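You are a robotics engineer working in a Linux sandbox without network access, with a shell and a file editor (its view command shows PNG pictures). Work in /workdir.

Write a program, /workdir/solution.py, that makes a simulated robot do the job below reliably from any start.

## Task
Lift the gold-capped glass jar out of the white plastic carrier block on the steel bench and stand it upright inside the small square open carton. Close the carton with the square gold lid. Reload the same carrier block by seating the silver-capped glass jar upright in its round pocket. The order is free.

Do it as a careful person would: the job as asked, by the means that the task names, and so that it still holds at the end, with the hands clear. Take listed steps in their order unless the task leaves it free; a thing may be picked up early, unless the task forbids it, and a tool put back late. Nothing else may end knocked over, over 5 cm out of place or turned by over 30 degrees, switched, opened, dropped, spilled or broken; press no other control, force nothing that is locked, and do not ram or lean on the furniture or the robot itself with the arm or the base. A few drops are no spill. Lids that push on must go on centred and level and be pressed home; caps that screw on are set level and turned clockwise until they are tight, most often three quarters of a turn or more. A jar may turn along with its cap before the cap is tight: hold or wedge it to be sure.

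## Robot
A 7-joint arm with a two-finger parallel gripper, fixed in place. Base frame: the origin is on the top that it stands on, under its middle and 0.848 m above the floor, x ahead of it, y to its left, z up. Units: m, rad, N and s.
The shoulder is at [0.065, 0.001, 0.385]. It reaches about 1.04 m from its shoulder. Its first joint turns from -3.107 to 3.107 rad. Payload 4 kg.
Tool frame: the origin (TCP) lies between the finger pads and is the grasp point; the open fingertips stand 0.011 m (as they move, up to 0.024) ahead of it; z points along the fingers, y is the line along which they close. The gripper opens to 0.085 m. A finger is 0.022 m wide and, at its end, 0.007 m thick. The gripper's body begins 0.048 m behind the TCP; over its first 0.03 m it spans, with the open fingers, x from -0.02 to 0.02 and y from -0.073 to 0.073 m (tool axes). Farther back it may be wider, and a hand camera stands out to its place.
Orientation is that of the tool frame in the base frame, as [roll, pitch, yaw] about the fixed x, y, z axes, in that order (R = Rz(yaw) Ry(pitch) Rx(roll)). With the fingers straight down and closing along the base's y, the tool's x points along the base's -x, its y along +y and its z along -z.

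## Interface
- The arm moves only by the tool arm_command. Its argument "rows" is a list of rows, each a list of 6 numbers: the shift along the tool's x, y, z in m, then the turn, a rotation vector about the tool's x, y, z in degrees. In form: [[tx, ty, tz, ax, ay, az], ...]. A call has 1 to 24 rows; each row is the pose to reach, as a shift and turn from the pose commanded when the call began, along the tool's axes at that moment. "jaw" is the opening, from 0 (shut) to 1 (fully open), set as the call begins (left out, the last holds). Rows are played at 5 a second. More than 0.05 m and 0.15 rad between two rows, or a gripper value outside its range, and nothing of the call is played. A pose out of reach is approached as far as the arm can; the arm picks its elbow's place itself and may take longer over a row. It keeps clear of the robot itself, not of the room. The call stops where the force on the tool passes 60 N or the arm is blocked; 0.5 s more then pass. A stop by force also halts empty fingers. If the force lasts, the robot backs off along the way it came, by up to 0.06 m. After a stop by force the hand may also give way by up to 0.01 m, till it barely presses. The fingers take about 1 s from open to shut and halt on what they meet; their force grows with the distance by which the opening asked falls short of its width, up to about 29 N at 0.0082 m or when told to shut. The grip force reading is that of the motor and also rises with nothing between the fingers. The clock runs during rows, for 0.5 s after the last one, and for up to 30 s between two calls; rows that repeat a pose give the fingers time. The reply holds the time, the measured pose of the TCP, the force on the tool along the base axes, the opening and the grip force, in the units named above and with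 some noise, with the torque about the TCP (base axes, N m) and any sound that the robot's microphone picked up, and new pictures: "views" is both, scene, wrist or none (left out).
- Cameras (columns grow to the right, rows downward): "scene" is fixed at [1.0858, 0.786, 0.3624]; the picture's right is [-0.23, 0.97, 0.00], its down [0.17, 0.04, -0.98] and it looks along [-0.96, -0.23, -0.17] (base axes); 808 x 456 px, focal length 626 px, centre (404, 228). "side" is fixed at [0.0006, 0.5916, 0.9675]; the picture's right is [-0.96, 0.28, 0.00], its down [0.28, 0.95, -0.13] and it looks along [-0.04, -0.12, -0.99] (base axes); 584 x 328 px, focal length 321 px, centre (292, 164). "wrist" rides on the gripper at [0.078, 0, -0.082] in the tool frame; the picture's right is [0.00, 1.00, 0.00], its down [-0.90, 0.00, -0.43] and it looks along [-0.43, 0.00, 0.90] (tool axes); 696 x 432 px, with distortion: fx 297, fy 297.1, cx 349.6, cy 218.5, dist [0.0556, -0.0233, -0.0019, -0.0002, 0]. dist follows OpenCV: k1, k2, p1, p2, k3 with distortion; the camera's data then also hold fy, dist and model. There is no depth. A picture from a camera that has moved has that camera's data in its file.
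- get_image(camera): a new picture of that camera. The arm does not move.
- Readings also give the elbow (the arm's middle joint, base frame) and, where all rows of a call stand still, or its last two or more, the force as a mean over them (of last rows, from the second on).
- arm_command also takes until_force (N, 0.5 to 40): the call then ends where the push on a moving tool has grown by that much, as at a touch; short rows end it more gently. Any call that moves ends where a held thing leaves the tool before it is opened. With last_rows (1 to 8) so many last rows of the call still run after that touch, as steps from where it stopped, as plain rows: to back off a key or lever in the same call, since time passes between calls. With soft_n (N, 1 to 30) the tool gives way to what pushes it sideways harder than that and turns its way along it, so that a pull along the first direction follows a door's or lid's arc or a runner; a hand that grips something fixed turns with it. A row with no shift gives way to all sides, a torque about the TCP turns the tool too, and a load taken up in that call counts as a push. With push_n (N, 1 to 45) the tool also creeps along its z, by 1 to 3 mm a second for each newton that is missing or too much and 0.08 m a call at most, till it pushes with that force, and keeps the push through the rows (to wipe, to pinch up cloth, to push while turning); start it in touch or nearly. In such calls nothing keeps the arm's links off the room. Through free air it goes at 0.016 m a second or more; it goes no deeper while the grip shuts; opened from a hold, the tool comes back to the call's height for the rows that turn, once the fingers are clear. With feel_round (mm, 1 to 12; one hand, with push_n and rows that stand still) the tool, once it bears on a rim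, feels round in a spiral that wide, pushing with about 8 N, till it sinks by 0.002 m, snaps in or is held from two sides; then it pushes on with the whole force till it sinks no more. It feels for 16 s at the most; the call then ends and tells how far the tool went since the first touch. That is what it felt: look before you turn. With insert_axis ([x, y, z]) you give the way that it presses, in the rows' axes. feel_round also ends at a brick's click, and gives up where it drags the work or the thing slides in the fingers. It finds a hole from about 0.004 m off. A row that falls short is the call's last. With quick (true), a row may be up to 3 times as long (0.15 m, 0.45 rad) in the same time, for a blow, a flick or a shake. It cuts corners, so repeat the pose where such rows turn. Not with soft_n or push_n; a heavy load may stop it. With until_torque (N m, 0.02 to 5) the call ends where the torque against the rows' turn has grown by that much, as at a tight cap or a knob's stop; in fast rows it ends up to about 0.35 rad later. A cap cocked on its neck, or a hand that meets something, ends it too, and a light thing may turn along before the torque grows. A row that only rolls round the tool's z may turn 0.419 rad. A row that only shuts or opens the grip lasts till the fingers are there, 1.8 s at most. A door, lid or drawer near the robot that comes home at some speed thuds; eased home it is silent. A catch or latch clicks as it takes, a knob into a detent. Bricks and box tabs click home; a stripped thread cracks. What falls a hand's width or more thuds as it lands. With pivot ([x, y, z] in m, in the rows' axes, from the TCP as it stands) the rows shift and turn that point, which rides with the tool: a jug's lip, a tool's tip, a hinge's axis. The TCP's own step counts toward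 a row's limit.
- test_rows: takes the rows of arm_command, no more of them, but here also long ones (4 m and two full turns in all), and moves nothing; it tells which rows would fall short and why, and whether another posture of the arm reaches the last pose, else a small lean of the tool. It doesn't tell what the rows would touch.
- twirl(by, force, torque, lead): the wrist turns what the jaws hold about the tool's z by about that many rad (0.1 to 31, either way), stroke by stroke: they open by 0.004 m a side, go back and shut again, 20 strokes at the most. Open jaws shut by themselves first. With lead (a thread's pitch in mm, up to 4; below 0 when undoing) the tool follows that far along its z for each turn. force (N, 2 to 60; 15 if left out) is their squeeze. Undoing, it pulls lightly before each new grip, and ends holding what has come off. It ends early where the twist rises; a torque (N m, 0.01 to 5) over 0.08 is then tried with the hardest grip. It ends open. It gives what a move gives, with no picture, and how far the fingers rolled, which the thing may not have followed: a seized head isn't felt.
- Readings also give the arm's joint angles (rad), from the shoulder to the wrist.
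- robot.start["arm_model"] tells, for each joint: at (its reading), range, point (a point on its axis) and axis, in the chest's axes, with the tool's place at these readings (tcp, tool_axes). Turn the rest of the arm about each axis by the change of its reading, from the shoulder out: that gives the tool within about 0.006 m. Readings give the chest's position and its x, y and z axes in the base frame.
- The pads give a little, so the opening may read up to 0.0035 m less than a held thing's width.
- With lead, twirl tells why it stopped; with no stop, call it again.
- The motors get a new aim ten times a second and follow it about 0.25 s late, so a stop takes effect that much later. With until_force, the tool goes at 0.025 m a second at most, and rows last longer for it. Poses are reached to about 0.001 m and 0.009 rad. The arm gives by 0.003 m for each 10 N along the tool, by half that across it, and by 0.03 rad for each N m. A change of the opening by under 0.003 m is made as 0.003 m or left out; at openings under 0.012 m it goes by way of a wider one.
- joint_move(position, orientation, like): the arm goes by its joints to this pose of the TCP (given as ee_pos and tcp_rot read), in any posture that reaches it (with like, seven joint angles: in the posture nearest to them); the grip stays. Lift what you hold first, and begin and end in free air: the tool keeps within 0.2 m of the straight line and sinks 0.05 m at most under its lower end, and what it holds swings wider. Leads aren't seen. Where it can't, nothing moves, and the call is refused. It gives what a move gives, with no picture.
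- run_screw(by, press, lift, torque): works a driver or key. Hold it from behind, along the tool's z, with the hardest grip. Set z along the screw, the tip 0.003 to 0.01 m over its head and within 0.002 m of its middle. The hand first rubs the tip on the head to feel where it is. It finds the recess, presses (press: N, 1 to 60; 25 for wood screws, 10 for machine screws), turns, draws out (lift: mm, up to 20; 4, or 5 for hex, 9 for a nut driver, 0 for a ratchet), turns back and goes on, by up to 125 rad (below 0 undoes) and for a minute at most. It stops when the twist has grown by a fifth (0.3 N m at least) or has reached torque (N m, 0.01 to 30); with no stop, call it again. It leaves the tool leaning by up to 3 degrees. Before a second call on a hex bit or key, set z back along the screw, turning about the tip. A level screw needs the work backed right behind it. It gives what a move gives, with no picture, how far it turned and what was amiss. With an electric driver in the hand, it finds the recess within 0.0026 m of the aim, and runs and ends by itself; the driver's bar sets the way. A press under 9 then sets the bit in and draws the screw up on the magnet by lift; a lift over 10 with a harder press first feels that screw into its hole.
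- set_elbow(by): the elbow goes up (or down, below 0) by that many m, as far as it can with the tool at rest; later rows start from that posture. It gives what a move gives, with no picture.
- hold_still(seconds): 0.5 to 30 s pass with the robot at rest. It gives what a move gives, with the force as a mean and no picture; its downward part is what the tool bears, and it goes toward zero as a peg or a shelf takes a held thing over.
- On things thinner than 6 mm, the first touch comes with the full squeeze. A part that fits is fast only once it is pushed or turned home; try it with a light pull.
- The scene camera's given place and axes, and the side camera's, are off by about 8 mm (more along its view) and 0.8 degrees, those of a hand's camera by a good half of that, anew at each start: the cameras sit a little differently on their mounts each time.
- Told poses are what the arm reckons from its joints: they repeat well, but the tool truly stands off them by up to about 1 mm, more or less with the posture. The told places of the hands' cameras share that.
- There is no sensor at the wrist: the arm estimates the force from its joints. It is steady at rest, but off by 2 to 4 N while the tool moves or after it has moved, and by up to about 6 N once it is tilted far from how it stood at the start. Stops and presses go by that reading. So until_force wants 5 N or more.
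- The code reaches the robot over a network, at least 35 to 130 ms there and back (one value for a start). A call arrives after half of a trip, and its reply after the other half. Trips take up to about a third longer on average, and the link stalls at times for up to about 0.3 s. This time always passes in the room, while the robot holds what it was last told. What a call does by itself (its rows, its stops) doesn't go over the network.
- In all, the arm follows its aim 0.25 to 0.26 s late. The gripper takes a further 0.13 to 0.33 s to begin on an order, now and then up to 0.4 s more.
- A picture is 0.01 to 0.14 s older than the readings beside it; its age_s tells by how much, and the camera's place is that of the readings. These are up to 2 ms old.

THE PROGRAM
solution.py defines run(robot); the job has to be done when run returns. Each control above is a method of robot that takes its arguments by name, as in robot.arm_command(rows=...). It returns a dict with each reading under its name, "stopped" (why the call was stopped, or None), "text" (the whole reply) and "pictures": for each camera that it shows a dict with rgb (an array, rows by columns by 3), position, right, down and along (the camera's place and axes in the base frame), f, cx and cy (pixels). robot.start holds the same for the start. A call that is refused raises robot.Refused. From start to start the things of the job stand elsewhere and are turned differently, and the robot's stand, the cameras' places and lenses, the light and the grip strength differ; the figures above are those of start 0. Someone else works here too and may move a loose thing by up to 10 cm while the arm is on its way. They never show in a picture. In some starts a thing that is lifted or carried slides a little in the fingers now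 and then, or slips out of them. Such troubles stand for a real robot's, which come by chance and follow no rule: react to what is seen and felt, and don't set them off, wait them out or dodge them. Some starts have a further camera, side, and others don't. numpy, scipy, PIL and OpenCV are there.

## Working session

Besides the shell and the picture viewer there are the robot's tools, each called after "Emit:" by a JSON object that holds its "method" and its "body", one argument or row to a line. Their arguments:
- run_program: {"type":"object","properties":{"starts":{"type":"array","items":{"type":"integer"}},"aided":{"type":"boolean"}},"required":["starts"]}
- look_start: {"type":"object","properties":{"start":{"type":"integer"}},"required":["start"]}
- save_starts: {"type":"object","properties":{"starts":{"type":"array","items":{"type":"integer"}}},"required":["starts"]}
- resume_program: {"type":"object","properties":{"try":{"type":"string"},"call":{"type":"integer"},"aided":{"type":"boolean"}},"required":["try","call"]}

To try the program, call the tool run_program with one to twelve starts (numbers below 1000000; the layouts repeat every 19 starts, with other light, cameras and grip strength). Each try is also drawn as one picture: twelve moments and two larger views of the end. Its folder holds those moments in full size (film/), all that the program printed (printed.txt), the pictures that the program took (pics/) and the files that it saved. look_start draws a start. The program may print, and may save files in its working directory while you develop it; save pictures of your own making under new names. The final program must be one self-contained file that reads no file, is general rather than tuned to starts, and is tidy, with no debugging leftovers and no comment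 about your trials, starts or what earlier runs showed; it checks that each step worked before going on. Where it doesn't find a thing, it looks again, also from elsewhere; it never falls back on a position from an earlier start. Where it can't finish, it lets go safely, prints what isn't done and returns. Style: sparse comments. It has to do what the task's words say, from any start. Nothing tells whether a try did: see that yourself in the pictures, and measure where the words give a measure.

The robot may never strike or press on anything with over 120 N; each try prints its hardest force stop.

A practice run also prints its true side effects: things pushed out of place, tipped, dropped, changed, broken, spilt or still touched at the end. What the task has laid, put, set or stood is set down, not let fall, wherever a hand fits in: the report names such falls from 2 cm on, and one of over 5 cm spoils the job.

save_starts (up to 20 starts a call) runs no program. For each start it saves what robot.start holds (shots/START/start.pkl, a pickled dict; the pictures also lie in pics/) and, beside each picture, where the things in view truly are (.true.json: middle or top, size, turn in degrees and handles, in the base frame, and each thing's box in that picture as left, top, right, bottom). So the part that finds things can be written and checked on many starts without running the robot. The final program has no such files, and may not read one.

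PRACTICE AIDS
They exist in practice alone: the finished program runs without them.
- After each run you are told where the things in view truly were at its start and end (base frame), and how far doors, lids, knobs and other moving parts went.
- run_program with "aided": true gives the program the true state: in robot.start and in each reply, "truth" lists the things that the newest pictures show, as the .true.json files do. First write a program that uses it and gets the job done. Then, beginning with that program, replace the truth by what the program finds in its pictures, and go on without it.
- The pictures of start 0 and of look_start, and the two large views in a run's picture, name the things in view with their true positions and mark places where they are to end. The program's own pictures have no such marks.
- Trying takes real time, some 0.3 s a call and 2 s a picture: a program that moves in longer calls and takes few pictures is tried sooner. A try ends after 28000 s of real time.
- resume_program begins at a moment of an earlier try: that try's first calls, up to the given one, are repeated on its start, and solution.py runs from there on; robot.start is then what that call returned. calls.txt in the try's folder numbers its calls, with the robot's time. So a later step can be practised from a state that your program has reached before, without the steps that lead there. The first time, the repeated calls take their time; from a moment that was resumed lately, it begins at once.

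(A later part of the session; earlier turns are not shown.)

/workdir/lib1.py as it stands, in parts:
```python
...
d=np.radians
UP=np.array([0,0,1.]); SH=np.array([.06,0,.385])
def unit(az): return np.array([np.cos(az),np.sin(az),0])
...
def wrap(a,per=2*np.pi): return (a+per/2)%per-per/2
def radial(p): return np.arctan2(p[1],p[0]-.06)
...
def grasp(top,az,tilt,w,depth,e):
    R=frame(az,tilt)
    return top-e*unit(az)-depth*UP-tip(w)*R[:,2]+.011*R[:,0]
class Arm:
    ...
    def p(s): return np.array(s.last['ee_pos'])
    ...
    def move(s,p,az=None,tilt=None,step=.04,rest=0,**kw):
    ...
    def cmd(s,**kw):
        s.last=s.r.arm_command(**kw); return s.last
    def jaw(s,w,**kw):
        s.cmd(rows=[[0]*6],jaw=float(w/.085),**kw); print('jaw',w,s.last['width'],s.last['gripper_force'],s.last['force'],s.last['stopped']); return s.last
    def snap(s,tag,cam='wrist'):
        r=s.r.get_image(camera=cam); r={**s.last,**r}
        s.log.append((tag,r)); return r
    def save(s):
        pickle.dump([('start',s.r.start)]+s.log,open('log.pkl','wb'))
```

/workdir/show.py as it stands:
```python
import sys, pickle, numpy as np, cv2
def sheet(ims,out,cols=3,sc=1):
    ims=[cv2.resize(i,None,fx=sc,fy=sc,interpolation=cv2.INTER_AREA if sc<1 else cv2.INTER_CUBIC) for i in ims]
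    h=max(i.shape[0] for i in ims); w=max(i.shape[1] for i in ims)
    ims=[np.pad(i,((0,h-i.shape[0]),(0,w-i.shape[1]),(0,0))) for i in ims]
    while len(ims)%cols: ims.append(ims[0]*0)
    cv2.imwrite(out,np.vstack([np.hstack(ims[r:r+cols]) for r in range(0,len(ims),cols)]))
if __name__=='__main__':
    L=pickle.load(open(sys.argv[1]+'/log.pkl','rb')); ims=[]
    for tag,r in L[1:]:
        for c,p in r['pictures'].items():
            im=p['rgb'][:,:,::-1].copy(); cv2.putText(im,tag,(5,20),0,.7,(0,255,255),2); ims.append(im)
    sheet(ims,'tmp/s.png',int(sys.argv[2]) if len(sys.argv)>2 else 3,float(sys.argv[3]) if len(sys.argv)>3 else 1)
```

View /workdir/tmp/s.png

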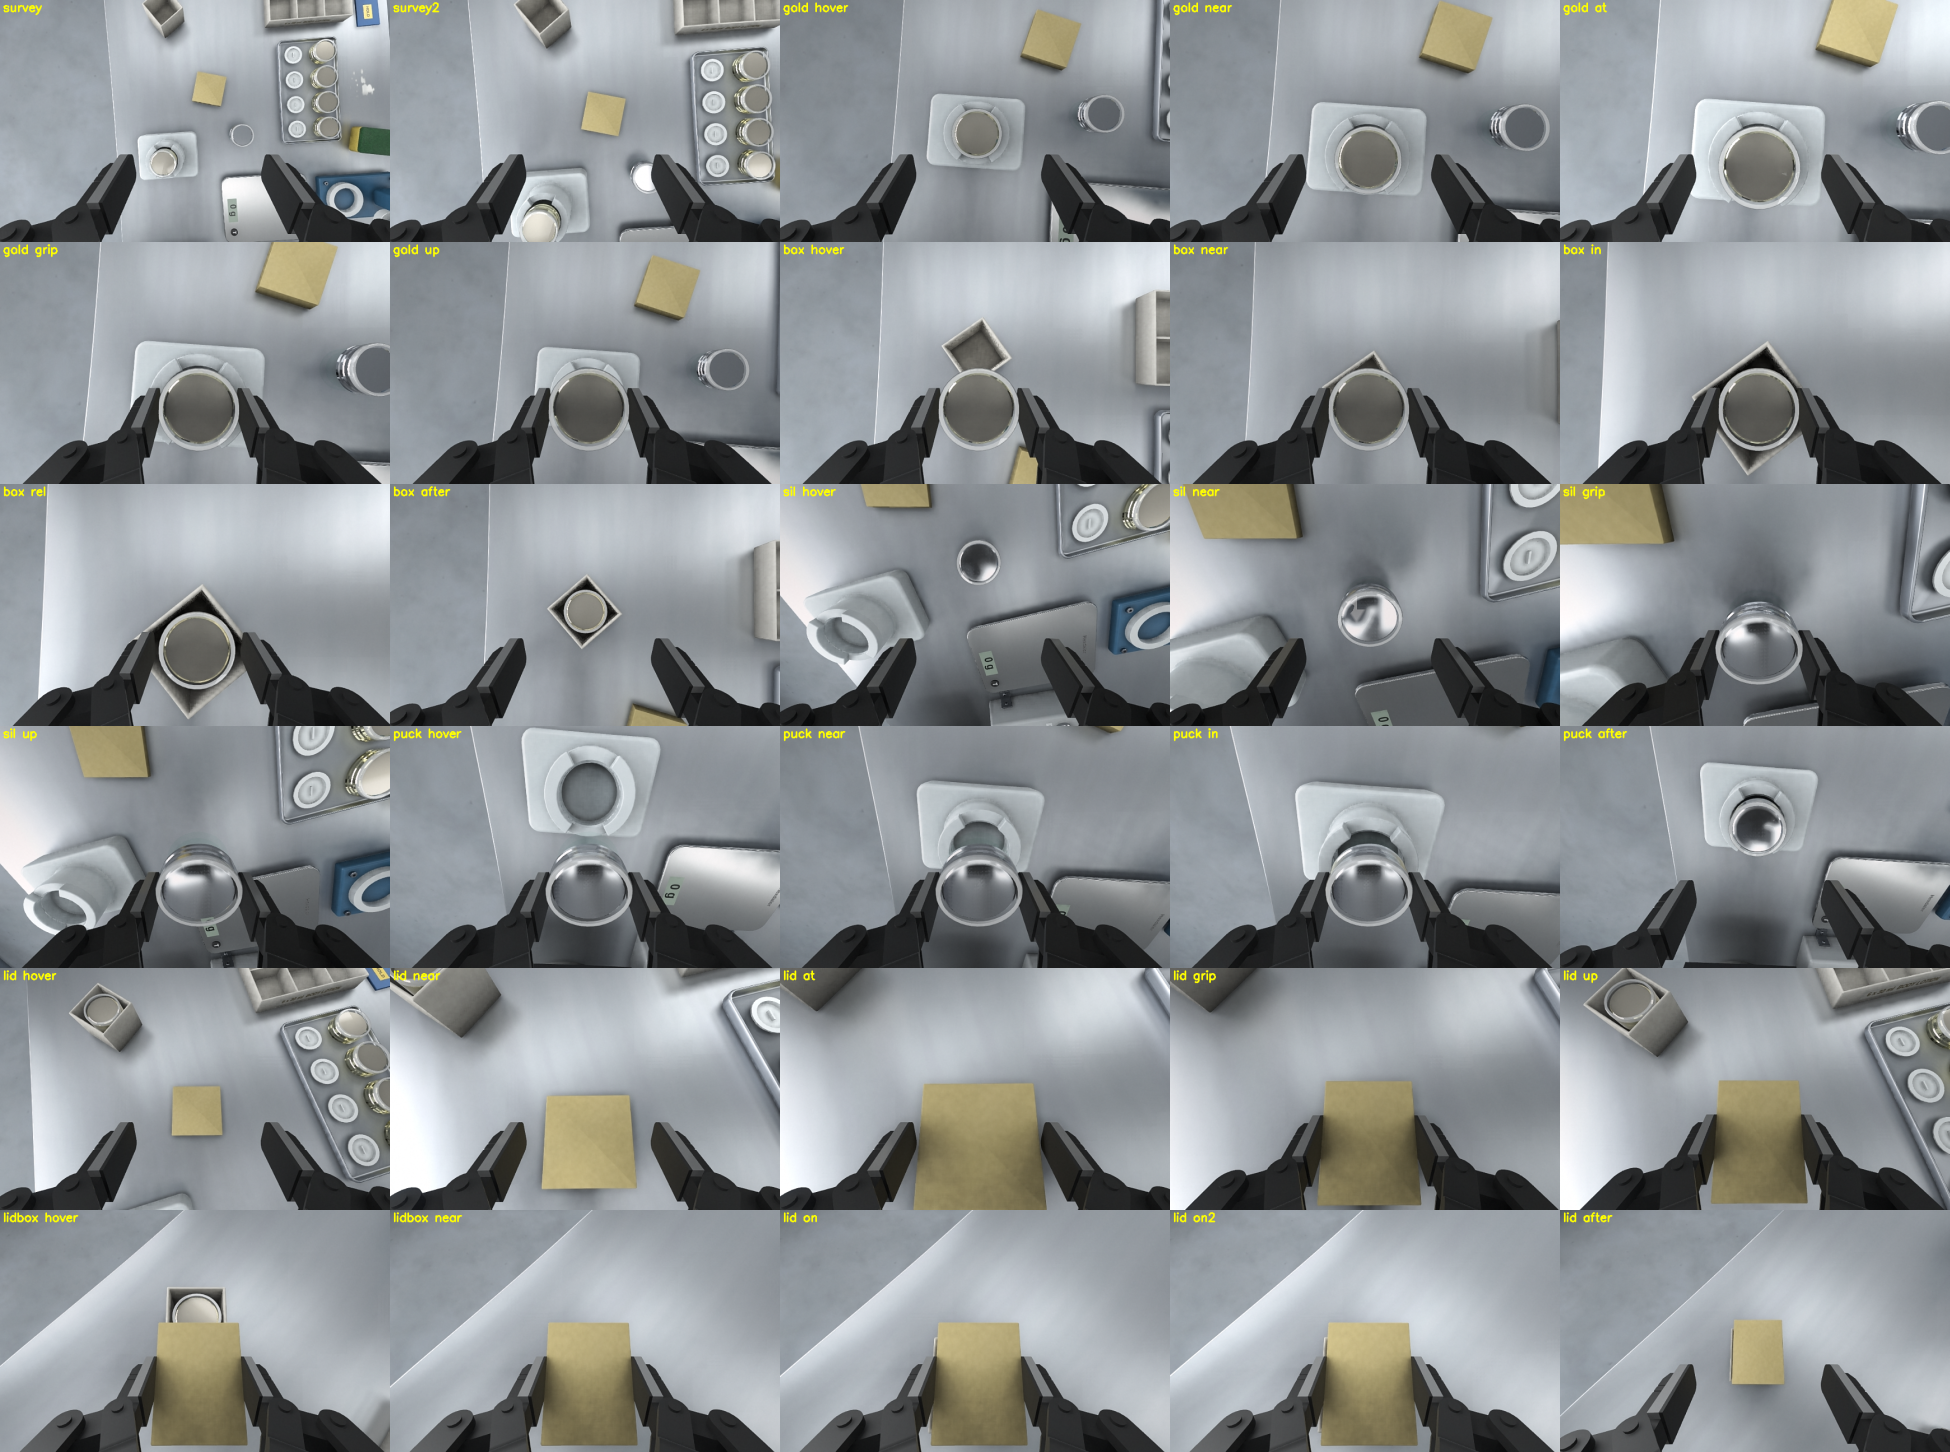

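```bash
cd /workdir
cat > solution.py <<'E'
import sys; sys.path.insert(0,'/workdir')
from lib1 import *
T={}
def upd(r):
    for t in r.get('truth',[]):
        if t['name'] in ('carton lid','jar carton','silver-capped cream jar','gold-capped cream jar','puck'):
            c=np.array(t.get('centre',t.get('top')))
            if t['name'] in T and np.linalg.norm(T[t['name']][0]-c)>.0005: print('   truth',t['name'],c,t['yaw'],t.get('tilt'),t['size'])
            T[t['name']]=(c,d(t['yaw']))
def at(n,z): return np.array([*T[n][0][:2],z])
LID,BOX,SIL,GOLD,PUCK='carton lid','jar carton','silver-capped cream jar','gold-capped cream jar','puck'
def run(robot):
    a=Arm(robot); upd(robot.start)
    def look(tag): upd(a.snap(tag))
    try:
        a.move([*a.p[:2],.45])
        az=radial(T[LID][0])+wrap(T[LID][1]-radial(T[LID][0]),np.pi/2); tilt=d(25); e=.007
        g=grasp(at(LID,.016),az,tilt,.077,.013,e)
        a.move(g+.15*UP-.04*unit(az),az,tilt,rest=3); look('lid hover')
        for w in (.078,.077,.076,.075,.074,.073,.072,.071):
            g=grasp(at(LID,.016),az,tilt,.077,.013,e)
            a.move(g+.02*UP,az,tilt,rest=1); a.move(g,step=.01,rest=1)
            a.jaw(w); a.cmd(rows=[[0]*6]*3); print('GRIP',w,a.last['width'],a.last['gripper_force'])
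            a.move(g+.012*UP,step=.01,rest=3); look(f'up {w}'); print('UP',a.last['width'],a.last['gripper_force'],T[LID][0])
            a.move(g,step=.01,rest=1); a.jaw(.085); look(f'rel {w}')
    finally:
        a.save()
E
```

```text
(no output)
```

Emit:
{"method": "run_program", "body": {
  "starts": [1],
  "aided": true
}}

```text
start 1: the program ran to its end; ended at 82 s after 75 calls; force stops 0; side effects: gift lid broken; picture: runs/006_start1/film.png
truly, at the start (base frame, m): gold-capped cream jar middle [0.025, 0.5, 0.083], turned -90.0 degrees; gift box top [0.04, 0.854, 0.003], turned -143.0 degrees; carton lid middle [0.14, 0.664, 0.008], turned -15.0 degrees; jar carton middle [0.04, 0.854, 0.027], turned -143.0 degrees; silver-capped cream jar middle [0.21, 0.54, 0.021], turned -90.0 degrees; puck top [0.025, 0.5, 0.062], turned -90.0 degrees; jar cap middle [0.025, 0.5, 0.1], turned -90.0 degrees; jar puck middle [0.025, 0.5, 0.044], turned -90.0 degrees; jar cap middle [0.21, 0.54, 0.038], turned -90.0 degrees
truly, at the end (base frame, m): gift box top [0.04, 0.854, 0.003], turned -143.0 degrees; carton lid middle [0.138, 0.667, 0.008], turned -15.0 degrees; jar carton middle [0.04, 0.854, 0.027], turned -143.0 degrees; silver-capped cream jar middle [0.21, 0.54, 0.021], turned -90.0 degrees; puck top [0.025, 0.5, 0.062], turned -90.0 degrees; jar cap middle [0.21, 0.54, 0.038], turned -90.0 degrees; jar puck middle [0.025, 0.5, 0.044], turned -90.0 degrees; packing drawer middle [0.052, 0.52, -0.11], slid to 0.0 (shut 0.0, open 0.34); jar cap middle [0.025, 0.5, 0.1], turned -90.0 degrees; inner plug middle [0.364, 0.672, 0.007], turned -90.0 degrees; inner plug middle [0.364, 0.607, 0.007], turned -90.0 degrees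; inner plug middle [0.364, 0.736, 0.007], turned -90.0 degrees; inner plug middle [0.364, 0.543, 0.007], turned -90.0 degrees; closure tray middle [0.4, 0.64, 0.006], turned -90.0 degrees; jar cap middle [0.435, 0.672, 0.015], turned -90.0 degrees; jar cap middle [0.435, 0.607, 0.015], turned -90.0 degrees
truly, parts that move: packing drawer slides from 0 (shut) to 340 (open) mm: 0 at the start, 0 to 0 on the way, 0 at the end
0.1 [-1.0, 0.2, 4.4] None
GRIP 0.073 0.0733 0.0
move [0.1392 0.6632 0.0323] 75 25 err [-0.3372 -0.4532  0.5629] [ 0.273  -1.5666  1.3295] F [-0.8, 0.7, 2.2] w 0.0733 0.1 None q [1.545, 1.087, 0.103, 1.501, -0.017, 0.127, -0.188] t 60.8 
UP 0.0733 0.1 [0.14  0.666 0.008]
move [0.1392 0.6632 0.0203] 75 25 err [-0.2372 -0.0532 -0.0371] [ 0.273  -1.5666  1.3295] F [-1.3, 0.8, 2.9] w 0.0733 0.1 None q [1.545, 1.114, 0.101, 1.492, -0.019, 0.112, -0.19] t 62.2 
jaw 0.085 0.0851 0.0 [-1.4, 0.8, 3.0] None
move [0.1392 0.6632 0.0403] 75 25 err [-0.5372 -0.2532  0.3629] [ 0.273  -1.5666  1.3295] F [-1.0, 1.4, 0.7] w 0.0851 0.0 None q [1.545, 1.072, 0.103, 1.504, -0.017, 0.141, -0.188] t 64.8 
move [0.1392 0.6632 0.0203] 75 25 err [-0.7372 -0.5532  0.2629] [ 0.273  -1.5666  1.3295] F [0.1, 0.4, 1.9] w 0.0851 0.1 None q [1.545, 1.112, 0.101, 1.494, -0.019, 0.11, -0.19] t 66.1 
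jaw 0.072 0.073 1.7 [0.1, 0.4, 1.7] None
GRIP 0.072 0.073 1.7
move [0.1392 0.6632 0.0323] 75 25 err [-0.6372 -0.4532  0.1629] [ 0.273  -1.5666  1.3295] F [-1.2, -0.8, -0.6] w 0.073 2.1 None q [1.545, 1.087, 0.103, 1.501, -0.017, 0.127, -0.188] t 70.5 
   truth carton lid [0.139 0.666 0.02 ] -15.0 0 [0.077, 0.077, 0.016]
UP 0.073 2.1 [0.139 0.666 0.02 ]
move [0.1392 0.6632 0.0203] 75 25 err [-0.6372 -0.4532  0.0629] [ 0.273  -1.5666  1.3295] F [-0.2, -0.5, 1.2] w 0.073 1.6 None q [1.545, 1.112, 0.101, 1.494, -0.019, 0.112, -0.19] t 71.9 
jaw 0.085 0.0851 0.1 [-0.3, -0.5, 1.3] None
   truth carton lid [0.139 0.666 0.008] -15.0 0 [0.077, 0.077, 0.016]
move [0.1382 0.6632 0.0403] 75 25 err [-0.5372 -0.6532 -0.0371] [-1.6596 -1.0515  1.3309] F [-0.3, 0.4, 1.3] w 0.0851 0.1 None q [1.548, 1.072, 0.103, 1.506, -0.017, 0.14, -0.19] t 74.5 
move [0.1382 0.6632 0.0203] 75 25 err [-0.7372 -0.4532  0.2629] [-0.6933 -1.309   1.3302] F [-1.7, 0.5, 1.7] w 0.0851 0.2 None q [1.548, 1.112, 0.103, 1.496, -0.019, 0.11, -0.192] t 75.8 
jaw 0.071 0.0714 16.6 [-1.6, 0.2, 2.1] None
GRIP 0.071 0.0813 0.1
move [0.1382 0.6632 0.0323] 75 25 err [-0.7372 -0.9532  0.3629] [-1.6596 -1.0515  1.3309] F [-2.4, 0.6, -0.4] w 0.0711 0.0 None q [1.548, 1.087, 0.105, 1.501, -0.019, 0.129, -0.19] t 79.5 
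   truth carton lid [0.138 0.667 0.008] -15.0 0 [0.077, 0.077, 0.016]
UP 0.0711 0.0 [0.138 0.667 0.008]
move [0.1382 0.6632 0.0203] 75 25 err [-0.7372 -0.6532  0.4629] [-1.6596 -1.0515  1.3309] F [-1.5, 0.0, 2.7] w 0.0711 0.1 None q [1.548, 1.112, 0.103, 1.494, -0.019, 0.113, -0.192] t 80.9 
jaw 0.085 0.0851 0.0 [-1.5, 0.0, 2.8] None
```

```bash
cd /workdir; grep -E "jaw|GRIP|UP|truth" runs/006_start1/printed.txt | cut -c1-200;  python3 show.py runs/006_start1 5 0.55
```

```text
jaw 0.078 0.0783 0.2 [-2.1, 0.5, 2.5] None
GRIP 0.078 0.0783 0.0
UP 0.0783 0.0 [0.14  0.664 0.008]
jaw 0.085 0.0851 0.0 [-2.1, -0.5, 2.5] None
jaw 0.077 0.0771 0.0 [-0.9, 1.6, 2.0] None
GRIP 0.077 0.0771 0.1
UP 0.0771 0.2 [0.14  0.664 0.008]
jaw 0.085 0.0851 0.1 [-1.6, 0.4, 2.6] None
jaw 0.076 0.0768 1.4 [-1.0, -0.1, 3.0] None
GRIP 0.076 0.0768 0.8
   truth carton lid [0.14  0.665 0.02 ] -15.0 0 [0.077, 0.077, 0.016]
UP 0.0768 1.3 [0.14  0.665 0.02 ]
jaw 0.085 0.0851 0.0 [-1.5, -0.1, 3.2] None
   truth carton lid [0.14  0.665 0.008] -15.0 0 [0.077, 0.077, 0.016]
jaw 0.075 0.0768 1.0 [-1.8, 0.6, 1.8] stopped in row 1: the held thing left the tool; the commanded pose is now the measured one
GRIP 0.075 0.0756 0.0
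   truth carton lid [0.14  0.666 0.008] -15.0 0 [0.077, 0.077, 0.016]
UP 0.0756 0.2 [0.14  0.666 0.008]
jaw 0.085 0.0851 0.0 [-1.7, -0.8, 1.7] None
jaw 0.074 0.0745 0.1 [-2.0, -0.7, 1.3] None
GRIP 0.074 0.0745 0.0
UP 0.0745 0.0 [0.14  0.666 0.008]
jaw 0.085 0.0851 0.0 [-2.3, -0.4, 1.0] None
jaw 0.073 0.0733 0.1 [-1.0, 0.2, 4.4] None
GRIP 0.073 0.0733 0.0
UP 0.0733 0.1 [0.14  0.666 0.008]
jaw 0.085 0.0851 0.0 [-1.4, 0.8, 3.0] None
jaw 0.072 0.073 1.7 [0.1, 0.4, 1.7] None
GRIP 0.072 0.073 1.7
   truth carton lid [0.139 0.666 0.02 ] -15.0 0 [0.077, 0.077, 0.016]
UP 0.073 2.1 [0.139 0.666 0.02 ]
jaw 0.085 0.0851 0.1 [-0.3, -0.5, 1.3] None
   truth carton lid [0.139 0.666 0.008] -15.0 0 [0.077, 0.077, 0.016]
jaw 0.071 0.0714 16.6 [-1.6, 0.2, 2.1] None
GRIP 0.071 0.0813 0.1
   truth carton lid [0.138 0.667 0.008] -15.0 0 [0.077, 0.077, 0.016]
UP 0.0711 0.0 [0.138 0.667 0.008]
jaw 0.085 0.0851 0.0 [-1.5, 0.0, 2.8] None
```

View /workdir/tmp/s.png

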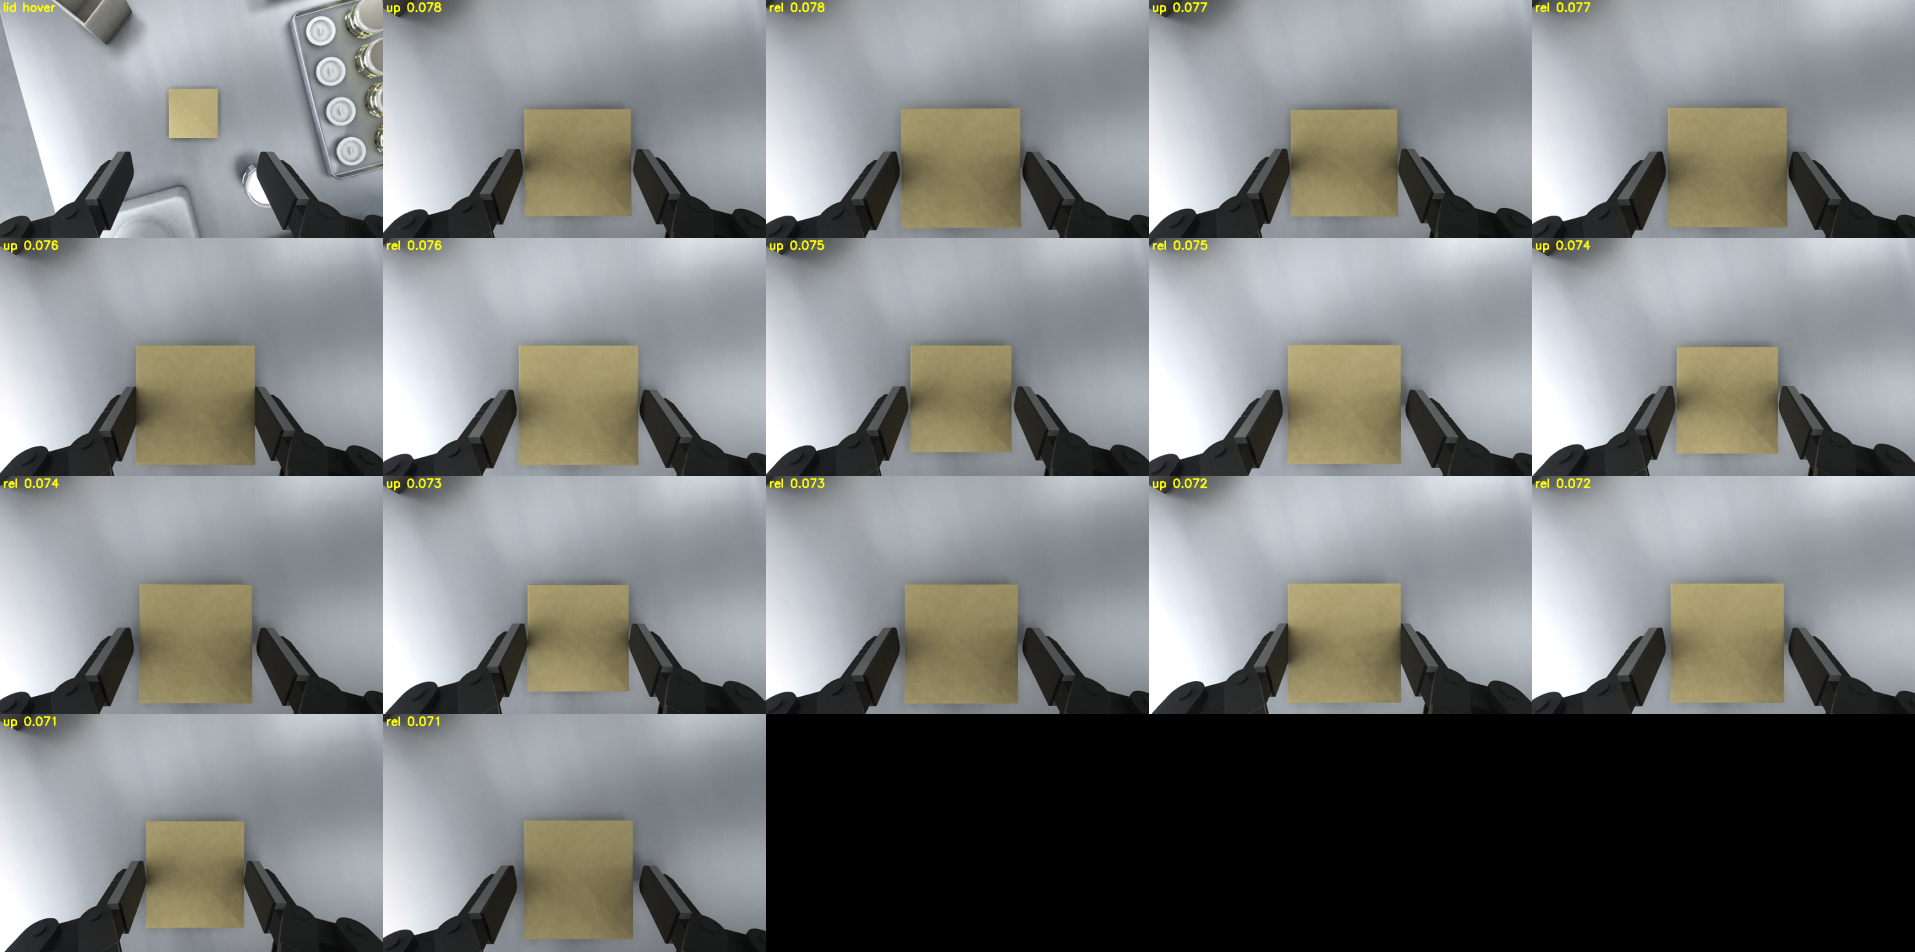

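```bash
cd /workdir
cat > solution.py <<'E'
import sys; sys.path.insert(0,'/workdir')
from lib1 import *
T={}
def upd(r):
    for t in r.get('truth',[]):
        if t['name'] in ('carton lid','jar carton','silver-capped cream jar','gold-capped cream jar','puck'):
            c=np.array(t.get('centre',t.get('top')))
            T[t['name']]=(c,d(t['yaw']))
def at(n,z): return np.array([*T[n][0][:2],z])
LID,BOX,SIL,GOLD,PUCK='carton lid','jar carton','silver-capped cream jar','gold-capped cream jar','puck'
def run(robot):
    import lib1; lib1.print=lambda *a,**k:None
    a=Arm(robot); upd(robot.start)
    def look(tag): upd(a.snap(tag))
    def seq(ws,wide):
        for w in ws:
            a.jaw(wide); r=a.jaw(w); o=[r['width'],r['gripper_force'],r['stopped']]; F=[]
            for k in range(3):
                a.last=robot.hold_still(seconds=.5); F.append((a.last['width'],a.last['gripper_force']))
            print('%.4f'%w,o,F)
        a.jaw(.085)
    try:
        a.move([*a.p[:2],.45])
        az=radial(T[SIL][0]); g=grasp(at(SIL,.049),az,0,.056,.016,.011)
        a.move(g+.15*UP,az,0,rest=1); look('s'); g=grasp(at(SIL,.049),az,0,.056,.016,.011); a.move(g+.04*UP); a.move(g,step=.02,rest=2)
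        seq(np.arange(.0564,.0539,-.0002),.062)
        a.move(g+.1*UP)
        az=radial(T[LID][0])+wrap(T[LID][1]-radial(T[LID][0]),np.pi/2); tilt=d(25); e=.007
        g=grasp(at(LID,.016),az,tilt,.077,.013,e)
        a.move(g+.15*UP-.04*unit(az),az,tilt,rest=3); look('lid hover')
        g=grasp(at(LID,.016),az,tilt,.077,.013,e)
        a.move(g+.02*UP,az,tilt,rest=1); a.move(g,step=.01,rest=1)
        seq(np.arange(.0770,.0749,-.0001),.081)
    finally:
        a.save()
E
```

```text
(no output)
```

Emit:
{"method": "run_program", "body": {
  "starts": [1,7],
  "aided": true
}}

```text
start 1: the program ran to its end; ended at 223 s after 187 calls; force stops 0; side effects: none; picture: runs/007_start1/film.png
truly, at the start (base frame, m): gold-capped cream jar middle [0.025, 0.5, 0.083], turned -90.0 degrees; gift box top [0.04, 0.854, 0.003], turned -143.0 degrees; carton lid middle [0.14, 0.664, 0.008], turned -15.0 degrees; jar carton middle [0.04, 0.854, 0.027], turned -143.0 degrees; silver-capped cream jar middle [0.21, 0.54, 0.021], turned -90.0 degrees; puck top [0.025, 0.5, 0.062], turned -90.0 degrees; jar cap middle [0.025, 0.5, 0.1], turned -90.0 degrees; jar puck middle [0.025, 0.5, 0.044], turned -90.0 degrees; jar cap middle [0.21, 0.54, 0.038], turned -90.0 degrees
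truly, at the end (base frame, m): gift box top [0.04, 0.854, 0.003], turned -143.0 degrees; carton lid middle [0.14, 0.665, 0.008], turned -15.0 degrees; jar carton middle [0.04, 0.854, 0.027], turned -143.0 degrees; silver-capped cream jar middle [0.21, 0.54, 0.021], turned -90.0 degrees; puck top [0.025, 0.5, 0.062], turned -90.0 degrees; jar cap middle [0.21, 0.54, 0.038], turned -90.0 degrees; jar puck middle [0.025, 0.5, 0.044], turned -90.0 degrees; packing drawer middle [0.052, 0.52, -0.11], slid to 0.0 (shut 0.0, open 0.34); jar cap middle [0.025, 0.5, 0.1], turned -90.0 degrees; inner plug middle [0.364, 0.672, 0.007], turned -90.0 degrees; inner plug middle [0.364, 0.607, 0.007], turned -90.0 degrees; inner plug middle [0.364, 0.736, 0.007], turned -90.0 degrees; inner plug middle [0.364, 0.543, 0.007], turned -90.0 degrees; closure tray middle [0.4, 0.64, 0.006], turned -90.0 degrees; jar cap middle [0.435, 0.672, 0.015], turned -90.0 degrees; jar cap middle [0.435, 0.607, 0.015], turned -90.0 degrees
truly, parts that move: packing drawer slides from 0 (shut) to 340 (open) mm: 0 at the start, 0 to 0 on the way, 0 at the end
.0)]
0.0562 [0.0562, 0.0, None] [(0.0562, 0.0), (0.0562, 0.2), (0.0562, 0.1)]
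0.0560 [0.0562, 0.0, None] [(0.0562, 0.2), (0.0562, 0.0), (0.0562, 0.0)]
0.0558 [0.0562, 0.0, None] [(0.0562, 0.1), (0.0562, 0.0), (0.0562, 0.0)]
0.0556 [0.0562, 0.1, None] [(0.0562, 0.1), (0.0562, 0.1), (0.0562, 0.0)]
0.0554 [0.0559, 1.7, None] [(0.0559, 1.8), (0.0559, 1.8), (0.0559, 1.9)]
0.0552 [0.0559, 0.3, None] [(0.0559, 0.2), (0.0559, 0.7), (0.0559, 0.8)]
0.0550 [0.0559, 3.0, None] [(0.0559, 2.8), (0.0559, 2.8), (0.0559, 3.2)]
0.0548 [0.0559, 3.5, None] [(0.0559, 3.3), (0.0559, 3.2), (0.0559, 3.8)]
0.0546 [0.0559, 3.8, None] [(0.0559, 4.0), (0.0559, 3.4), (0.0559, 4.1)]
0.0544 [0.0559, 16.6, None] [(0.0559, 16.9), (0.0559, 16.5), (0.0559, 17.6)]
0.0542 [0.0559, 16.9, None] [(0.0559, 17.2), (0.0559, 16.9), (0.0559, 17.3)]
0.0540 [0.0559, 17.2, None] [(0.0559, 16.9), (0.0559, 17.0), (0.0559, 17.3)]
0.0770 [0.0771, 0.0, None] [(0.0771, 0.0), (0.0771, 0.1), (0.0771, 0.0)]
0.0769 [0.0771, 0.1, None] [(0.0771, 0.0), (0.0771, 0.0), (0.0771, 0.1)]
0.0768 [0.0771, 0.1, None] [(0.0771, 0.1), (0.0771, 0.0), (0.0771, 0.1)]
0.0767 [0.0771, 0.1, None] [(0.0771, 0.0), (0.0771, 0.1), (0.0771, 0.1)]
0.0766 [0.0771, 0.1, None] [(0.0771, 0.2), (0.0771, 0.2), (0.0771, 0.1)]
0.0765 [0.0771, 0.1, None] [(0.0771, 0.2), (0.0771, 0.1), (0.0771, 0.1)]
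0.0764 [0.0768, 2.2, None] [(0.0768, 1.6), (0.0768, 1.8), (0.0768, 1.7)]
0.0763 [0.0768, 1.4, None] [(0.0768, 0.6), (0.0768, 0.9), (0.0768, 1.5)]
0.0762 [0.0768, 0.4, None] [(0.0768, 0.1), (0.0768, 0.0), (0.0768, 0.8)]
0.0761 [0.0764, 2.5, None] [(0.0764, 1.9), (0.0764, 1.3), (0.0764, 1.7)]
0.0760 [0.0768, 2.4, None] [(0.0768, 1.3), (0.0768, 1.4), (0.0768, 1.5)]
0.0759 [0.0764, 2.5, None] [(0.0764, 2.6), (0.0764, 2.6), (0.0764, 2.0)]
0.0758 [0.0768, 1.6, None] [(0.0768, 1.1), (0.0768, 1.6), (0.0768, 1.2)]
0.0757 [0.0764, 2.3, None] [(0.0764, 1.9), (0.0764, 2.2), (0.0764, 2.3)]
0.0756 [0.0764, 2.7, None] [(0.0764, 3.4), (0.0764, 3.3), (0.0764, 2.8)]
0.0755 [0.0764, 3.7, None] [(0.0764, 3.6), (0.0764, 3.6), (0.0764, 3.6)]
0.0754 [0.0764, 3.6, None] [(0.0764, 4.0), (0.0764, 3.4), (0.0764, 3.8)]
0.0753 [0.0764, 3.6, None] [(0.0764, 3.6), (0.0764, 3.5), (0.0764, 3.9)]
0.0752 [0.0764, 4.0, None] [(0.0764, 3.6), (0.0764, 3.5), (0.0764, 3.6)]
0.0751 [0.0764, 3.7, None] [(0.0764, 4.3), (0.0764, 3.6), (0.0764, 3.5)]
0.0750 [0.0756, 13.4, None] [(0.0756, 0.1), (0.0756, 0.1), (0.0756, 0.2)]
0.0749 [0.0749, 0.0, None] [(0.0749, 0.1), (0.0749, 0.0), (0.0749, 0.0)]

start 7: the program ran to its end; ended at 206 s after 187 calls; force stops 0; side effects: none; picture: runs/007_start7/film.png
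truly, at the start (base frame, m): gold-capped cream jar middle [0.025, 0.45, 0.083], turned -90.0 degrees; gift box top [0.041, 0.582, 0.003], turned -74.0 degrees; carton lid middle [0.147, 0.715, 0.008], turned 57.0 degrees; jar carton middle [0.041, 0.582, 0.027], turned -74.0 degrees; silver-capped cream jar middle [0.21, 0.49, 0.021], turned -90.0 degrees; puck top [0.025, 0.45, 0.062], turned -90.0 degrees; jar cap middle [0.025, 0.45, 0.1], turned -90.0 degrees; jar puck middle [0.025, 0.45, 0.044], turned -90.0 degrees
truly, at the end (base frame, m): gift box top [0.041, 0.582, 0.003], turned -74.0 degrees; carton lid middle [0.147, 0.716, 0.008], turned 57.0 degrees; jar carton middle [0.041, 0.582, 0.027], turned -74.0 degrees; silver-capped cream jar middle [0.21, 0.49, 0.021], turned -90.0 degrees; puck top [0.025, 0.45, 0.062], turned -90.0 degrees; inner plug middle [0.364, 0.686, 0.007], turned -90.0 degrees; jar cap middle [0.21, 0.49, 0.038], turned -90.0 degrees; inner plug middle [0.364, 0.622, 0.007], turned -90.0 degrees; inner plug middle [0.364, 0.557, 0.007], turned -90.0 degrees; closure tray middle [0.4, 0.59, 0.006], turned -90.0 degrees; packing tray middle [0.4, 0.835, 0.015], turned 0.0 degrees; jar puck middle [0.025, 0.45, 0.044], turned -90.0 degrees; jar cap middle [0.435, 0.686, 0.015], turned -90.0 degrees; jar cap middle [0.025, 0.45, 0.1], turned -90.0 degrees; jar cap middle [0.435, 0.622, 0.015], turned -90.0 degrees; inner plug middle [0.364, 0.493, 0.007], turned -90.0 degrees
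(0.0564, 0.1), (0.0564, 0.1), (0.0564, 0.1)]
0.0562 [0.0564, 0.0, None] [(0.0564, 0.1), (0.0564, 0.0), (0.0564, 0.1)]
0.0560 [0.0564, 0.0, None] [(0.0564, 0.0), (0.0564, 0.1), (0.0564, 0.0)]
0.0558 [0.0564, 0.1, None] [(0.0564, 0.1), (0.0564, 0.1), (0.0564, 0.0)]
0.0556 [0.056, 2.2, None] [(0.056, 1.3), (0.056, 1.1), (0.056, 1.0)]
0.0554 [0.056, 0.6, None] [(0.056, 0.2), (0.056, 0.2), (0.056, 0.1)]
0.0552 [0.056, 2.3, None] [(0.056, 2.1), (0.056, 2.2), (0.056, 2.5)]
0.0550 [0.056, 2.3, None] [(0.056, 2.5), (0.056, 2.9), (0.056, 2.3)]
0.0548 [0.056, 2.7, None] [(0.056, 2.7), (0.056, 2.6), (0.056, 2.5)]
0.0546 [0.056, 17.0, None] [(0.056, 17.4), (0.056, 16.7), (0.056, 17.6)]
0.0544 [0.056, 16.9, None] [(0.056, 17.2), (0.056, 16.7), (0.056, 17.1)]
0.0542 [0.056, 17.6, None] [(0.056, 17.4), (0.056, 16.8), (0.056, 16.9)]
0.0540 [0.056, 16.9, None] [(0.056, 17.4), (0.056, 17.2), (0.056, 17.3)]
0.0770 [0.0772, 0.0, None] [(0.0772, 0.1), (0.0772, 0.1), (0.0772, 0.1)]
0.0769 [0.0772, 0.1, None] [(0.0772, 0.0), (0.0772, 0.0), (0.0772, 0.1)]
0.0768 [0.0772, 0.1, None] [(0.0772, 0.0), (0.0772, 0.1), (0.0772, 0.1)]
0.0767 [0.0772, 0.1, None] [(0.0772, 0.2), (0.0772, 0.0), (0.0772, 0.1)]
0.0766 [0.0772, 0.0, None] [(0.0772, 0.0), (0.0772, 0.0), (0.0772, 0.1)]
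0.0765 [0.0772, 0.1, None] [(0.0772, 0.0), (0.0772, 0.0), (0.0772, 0.1)]
0.0764 [0.0768, 1.7, None] [(0.0768, 1.2), (0.0768, 1.5), (0.0768, 1.3)]
0.0763 [0.0768, 0.2, None] [(0.0768, 0.2), (0.0768, 0.0), (0.0768, 0.6)]
0.0762 [0.0768, 2.4, None] [(0.0768, 2.5), (0.0768, 2.1), (0.0768, 2.1)]
0.0761 [0.0768, 0.3, None] [(0.0768, 0.7), (0.0768, 0.3), (0.0768, 0.0)]
0.0760 [0.0768, 2.8, None] [(0.0768, 1.7), (0.0768, 1.6), (0.0768, 1.6)]
0.0759 [0.0768, 1.9, None] [(0.0768, 2.0), (0.0768, 1.6), (0.0768, 2.1)]
0.0758 [0.0768, 1.0, None] [(0.0768, 0.5), (0.0768, 0.9), (0.0768, 1.0)]
0.0757 [0.0768, 1.2, None] [(0.0768, 2.3), (0.0768, 2.3), (0.0768, 1.9)]
0.0756 [0.0768, 1.8, None] [(0.0768, 1.7), (0.0768, 1.9), (0.0768, 2.1)]
0.0755 [0.0764, 2.3, None] [(0.0764, 2.4), (0.0764, 2.2), (0.0764, 2.5)]
0.0754 [0.0764, 2.1, None] [(0.0764, 2.6), (0.0764, 2.4), (0.0764, 2.8)]
0.0753 [0.0764, 2.0, None] [(0.0764, 2.3), (0.0764, 2.6), (0.0764, 2.4)]
0.0752 [0.0756, 17.3, None] [(0.0772, 1.7), (0.076, 1.5), (0.076, 1.4)]
0.0751 [0.0756, 2.1, None] [(0.0756, 1.9), (0.0756, 1.5), (0.0756, 1.9)]
0.0750 [0.076, 0.5, None] [(0.076, 0.5), (0.076, 0.0), (0.076, 0.3)]
0.0749 [0.076, 1.5, None] [(0.0756, 2.2), (0.0756, 1.6), (0.076, 2.0)]
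```

```bash
cd /workdir
python3 - <<'E'
s=open('solution.py').read()
a=s.index("        az=radial(T[SIL][0])"); b=s.index("        az=radial(T[LID][0])")
s=s[:a]+s[b:]
s=s.replace("""            a.jaw(wide); r=a.jaw(w); o=[r['width'],r['gripper_force'],r['stopped']]; F=[]
            for k in range(3):
                a.last=robot.hold_still(seconds=.5); F.append((a.last['width'],a.last['gripper_force']))
            print('%.4f'%w,o,F)
""","""            a.jaw(wide); r=a.jaw(w); o=[r['width'],r['gripper_force'],r['stopped']]
            a.last=robot.hold_still(seconds=.5)
            out.append('%.1f:%.1f/%.1f'%(w*1e3,a.last['width']*1e3,a.last['gripper_force']))
            if o[1]>8 or o[2] or a.last['width']<.0758: out.append(str(o)); break
        print('SWEEP',*out)
""").replace("    def seq(ws,wide):\n","    def seq(ws,wide):\n        out=[]\n").replace("np.arange(.0770,.0749,-.0001),.081","np.arange(.0761,.0747,-.0001),.0845").replace("tilt=d(25)","tilt=d(30)")
open('solution.py','w').write(s)
E
```

```text
(no output)
```

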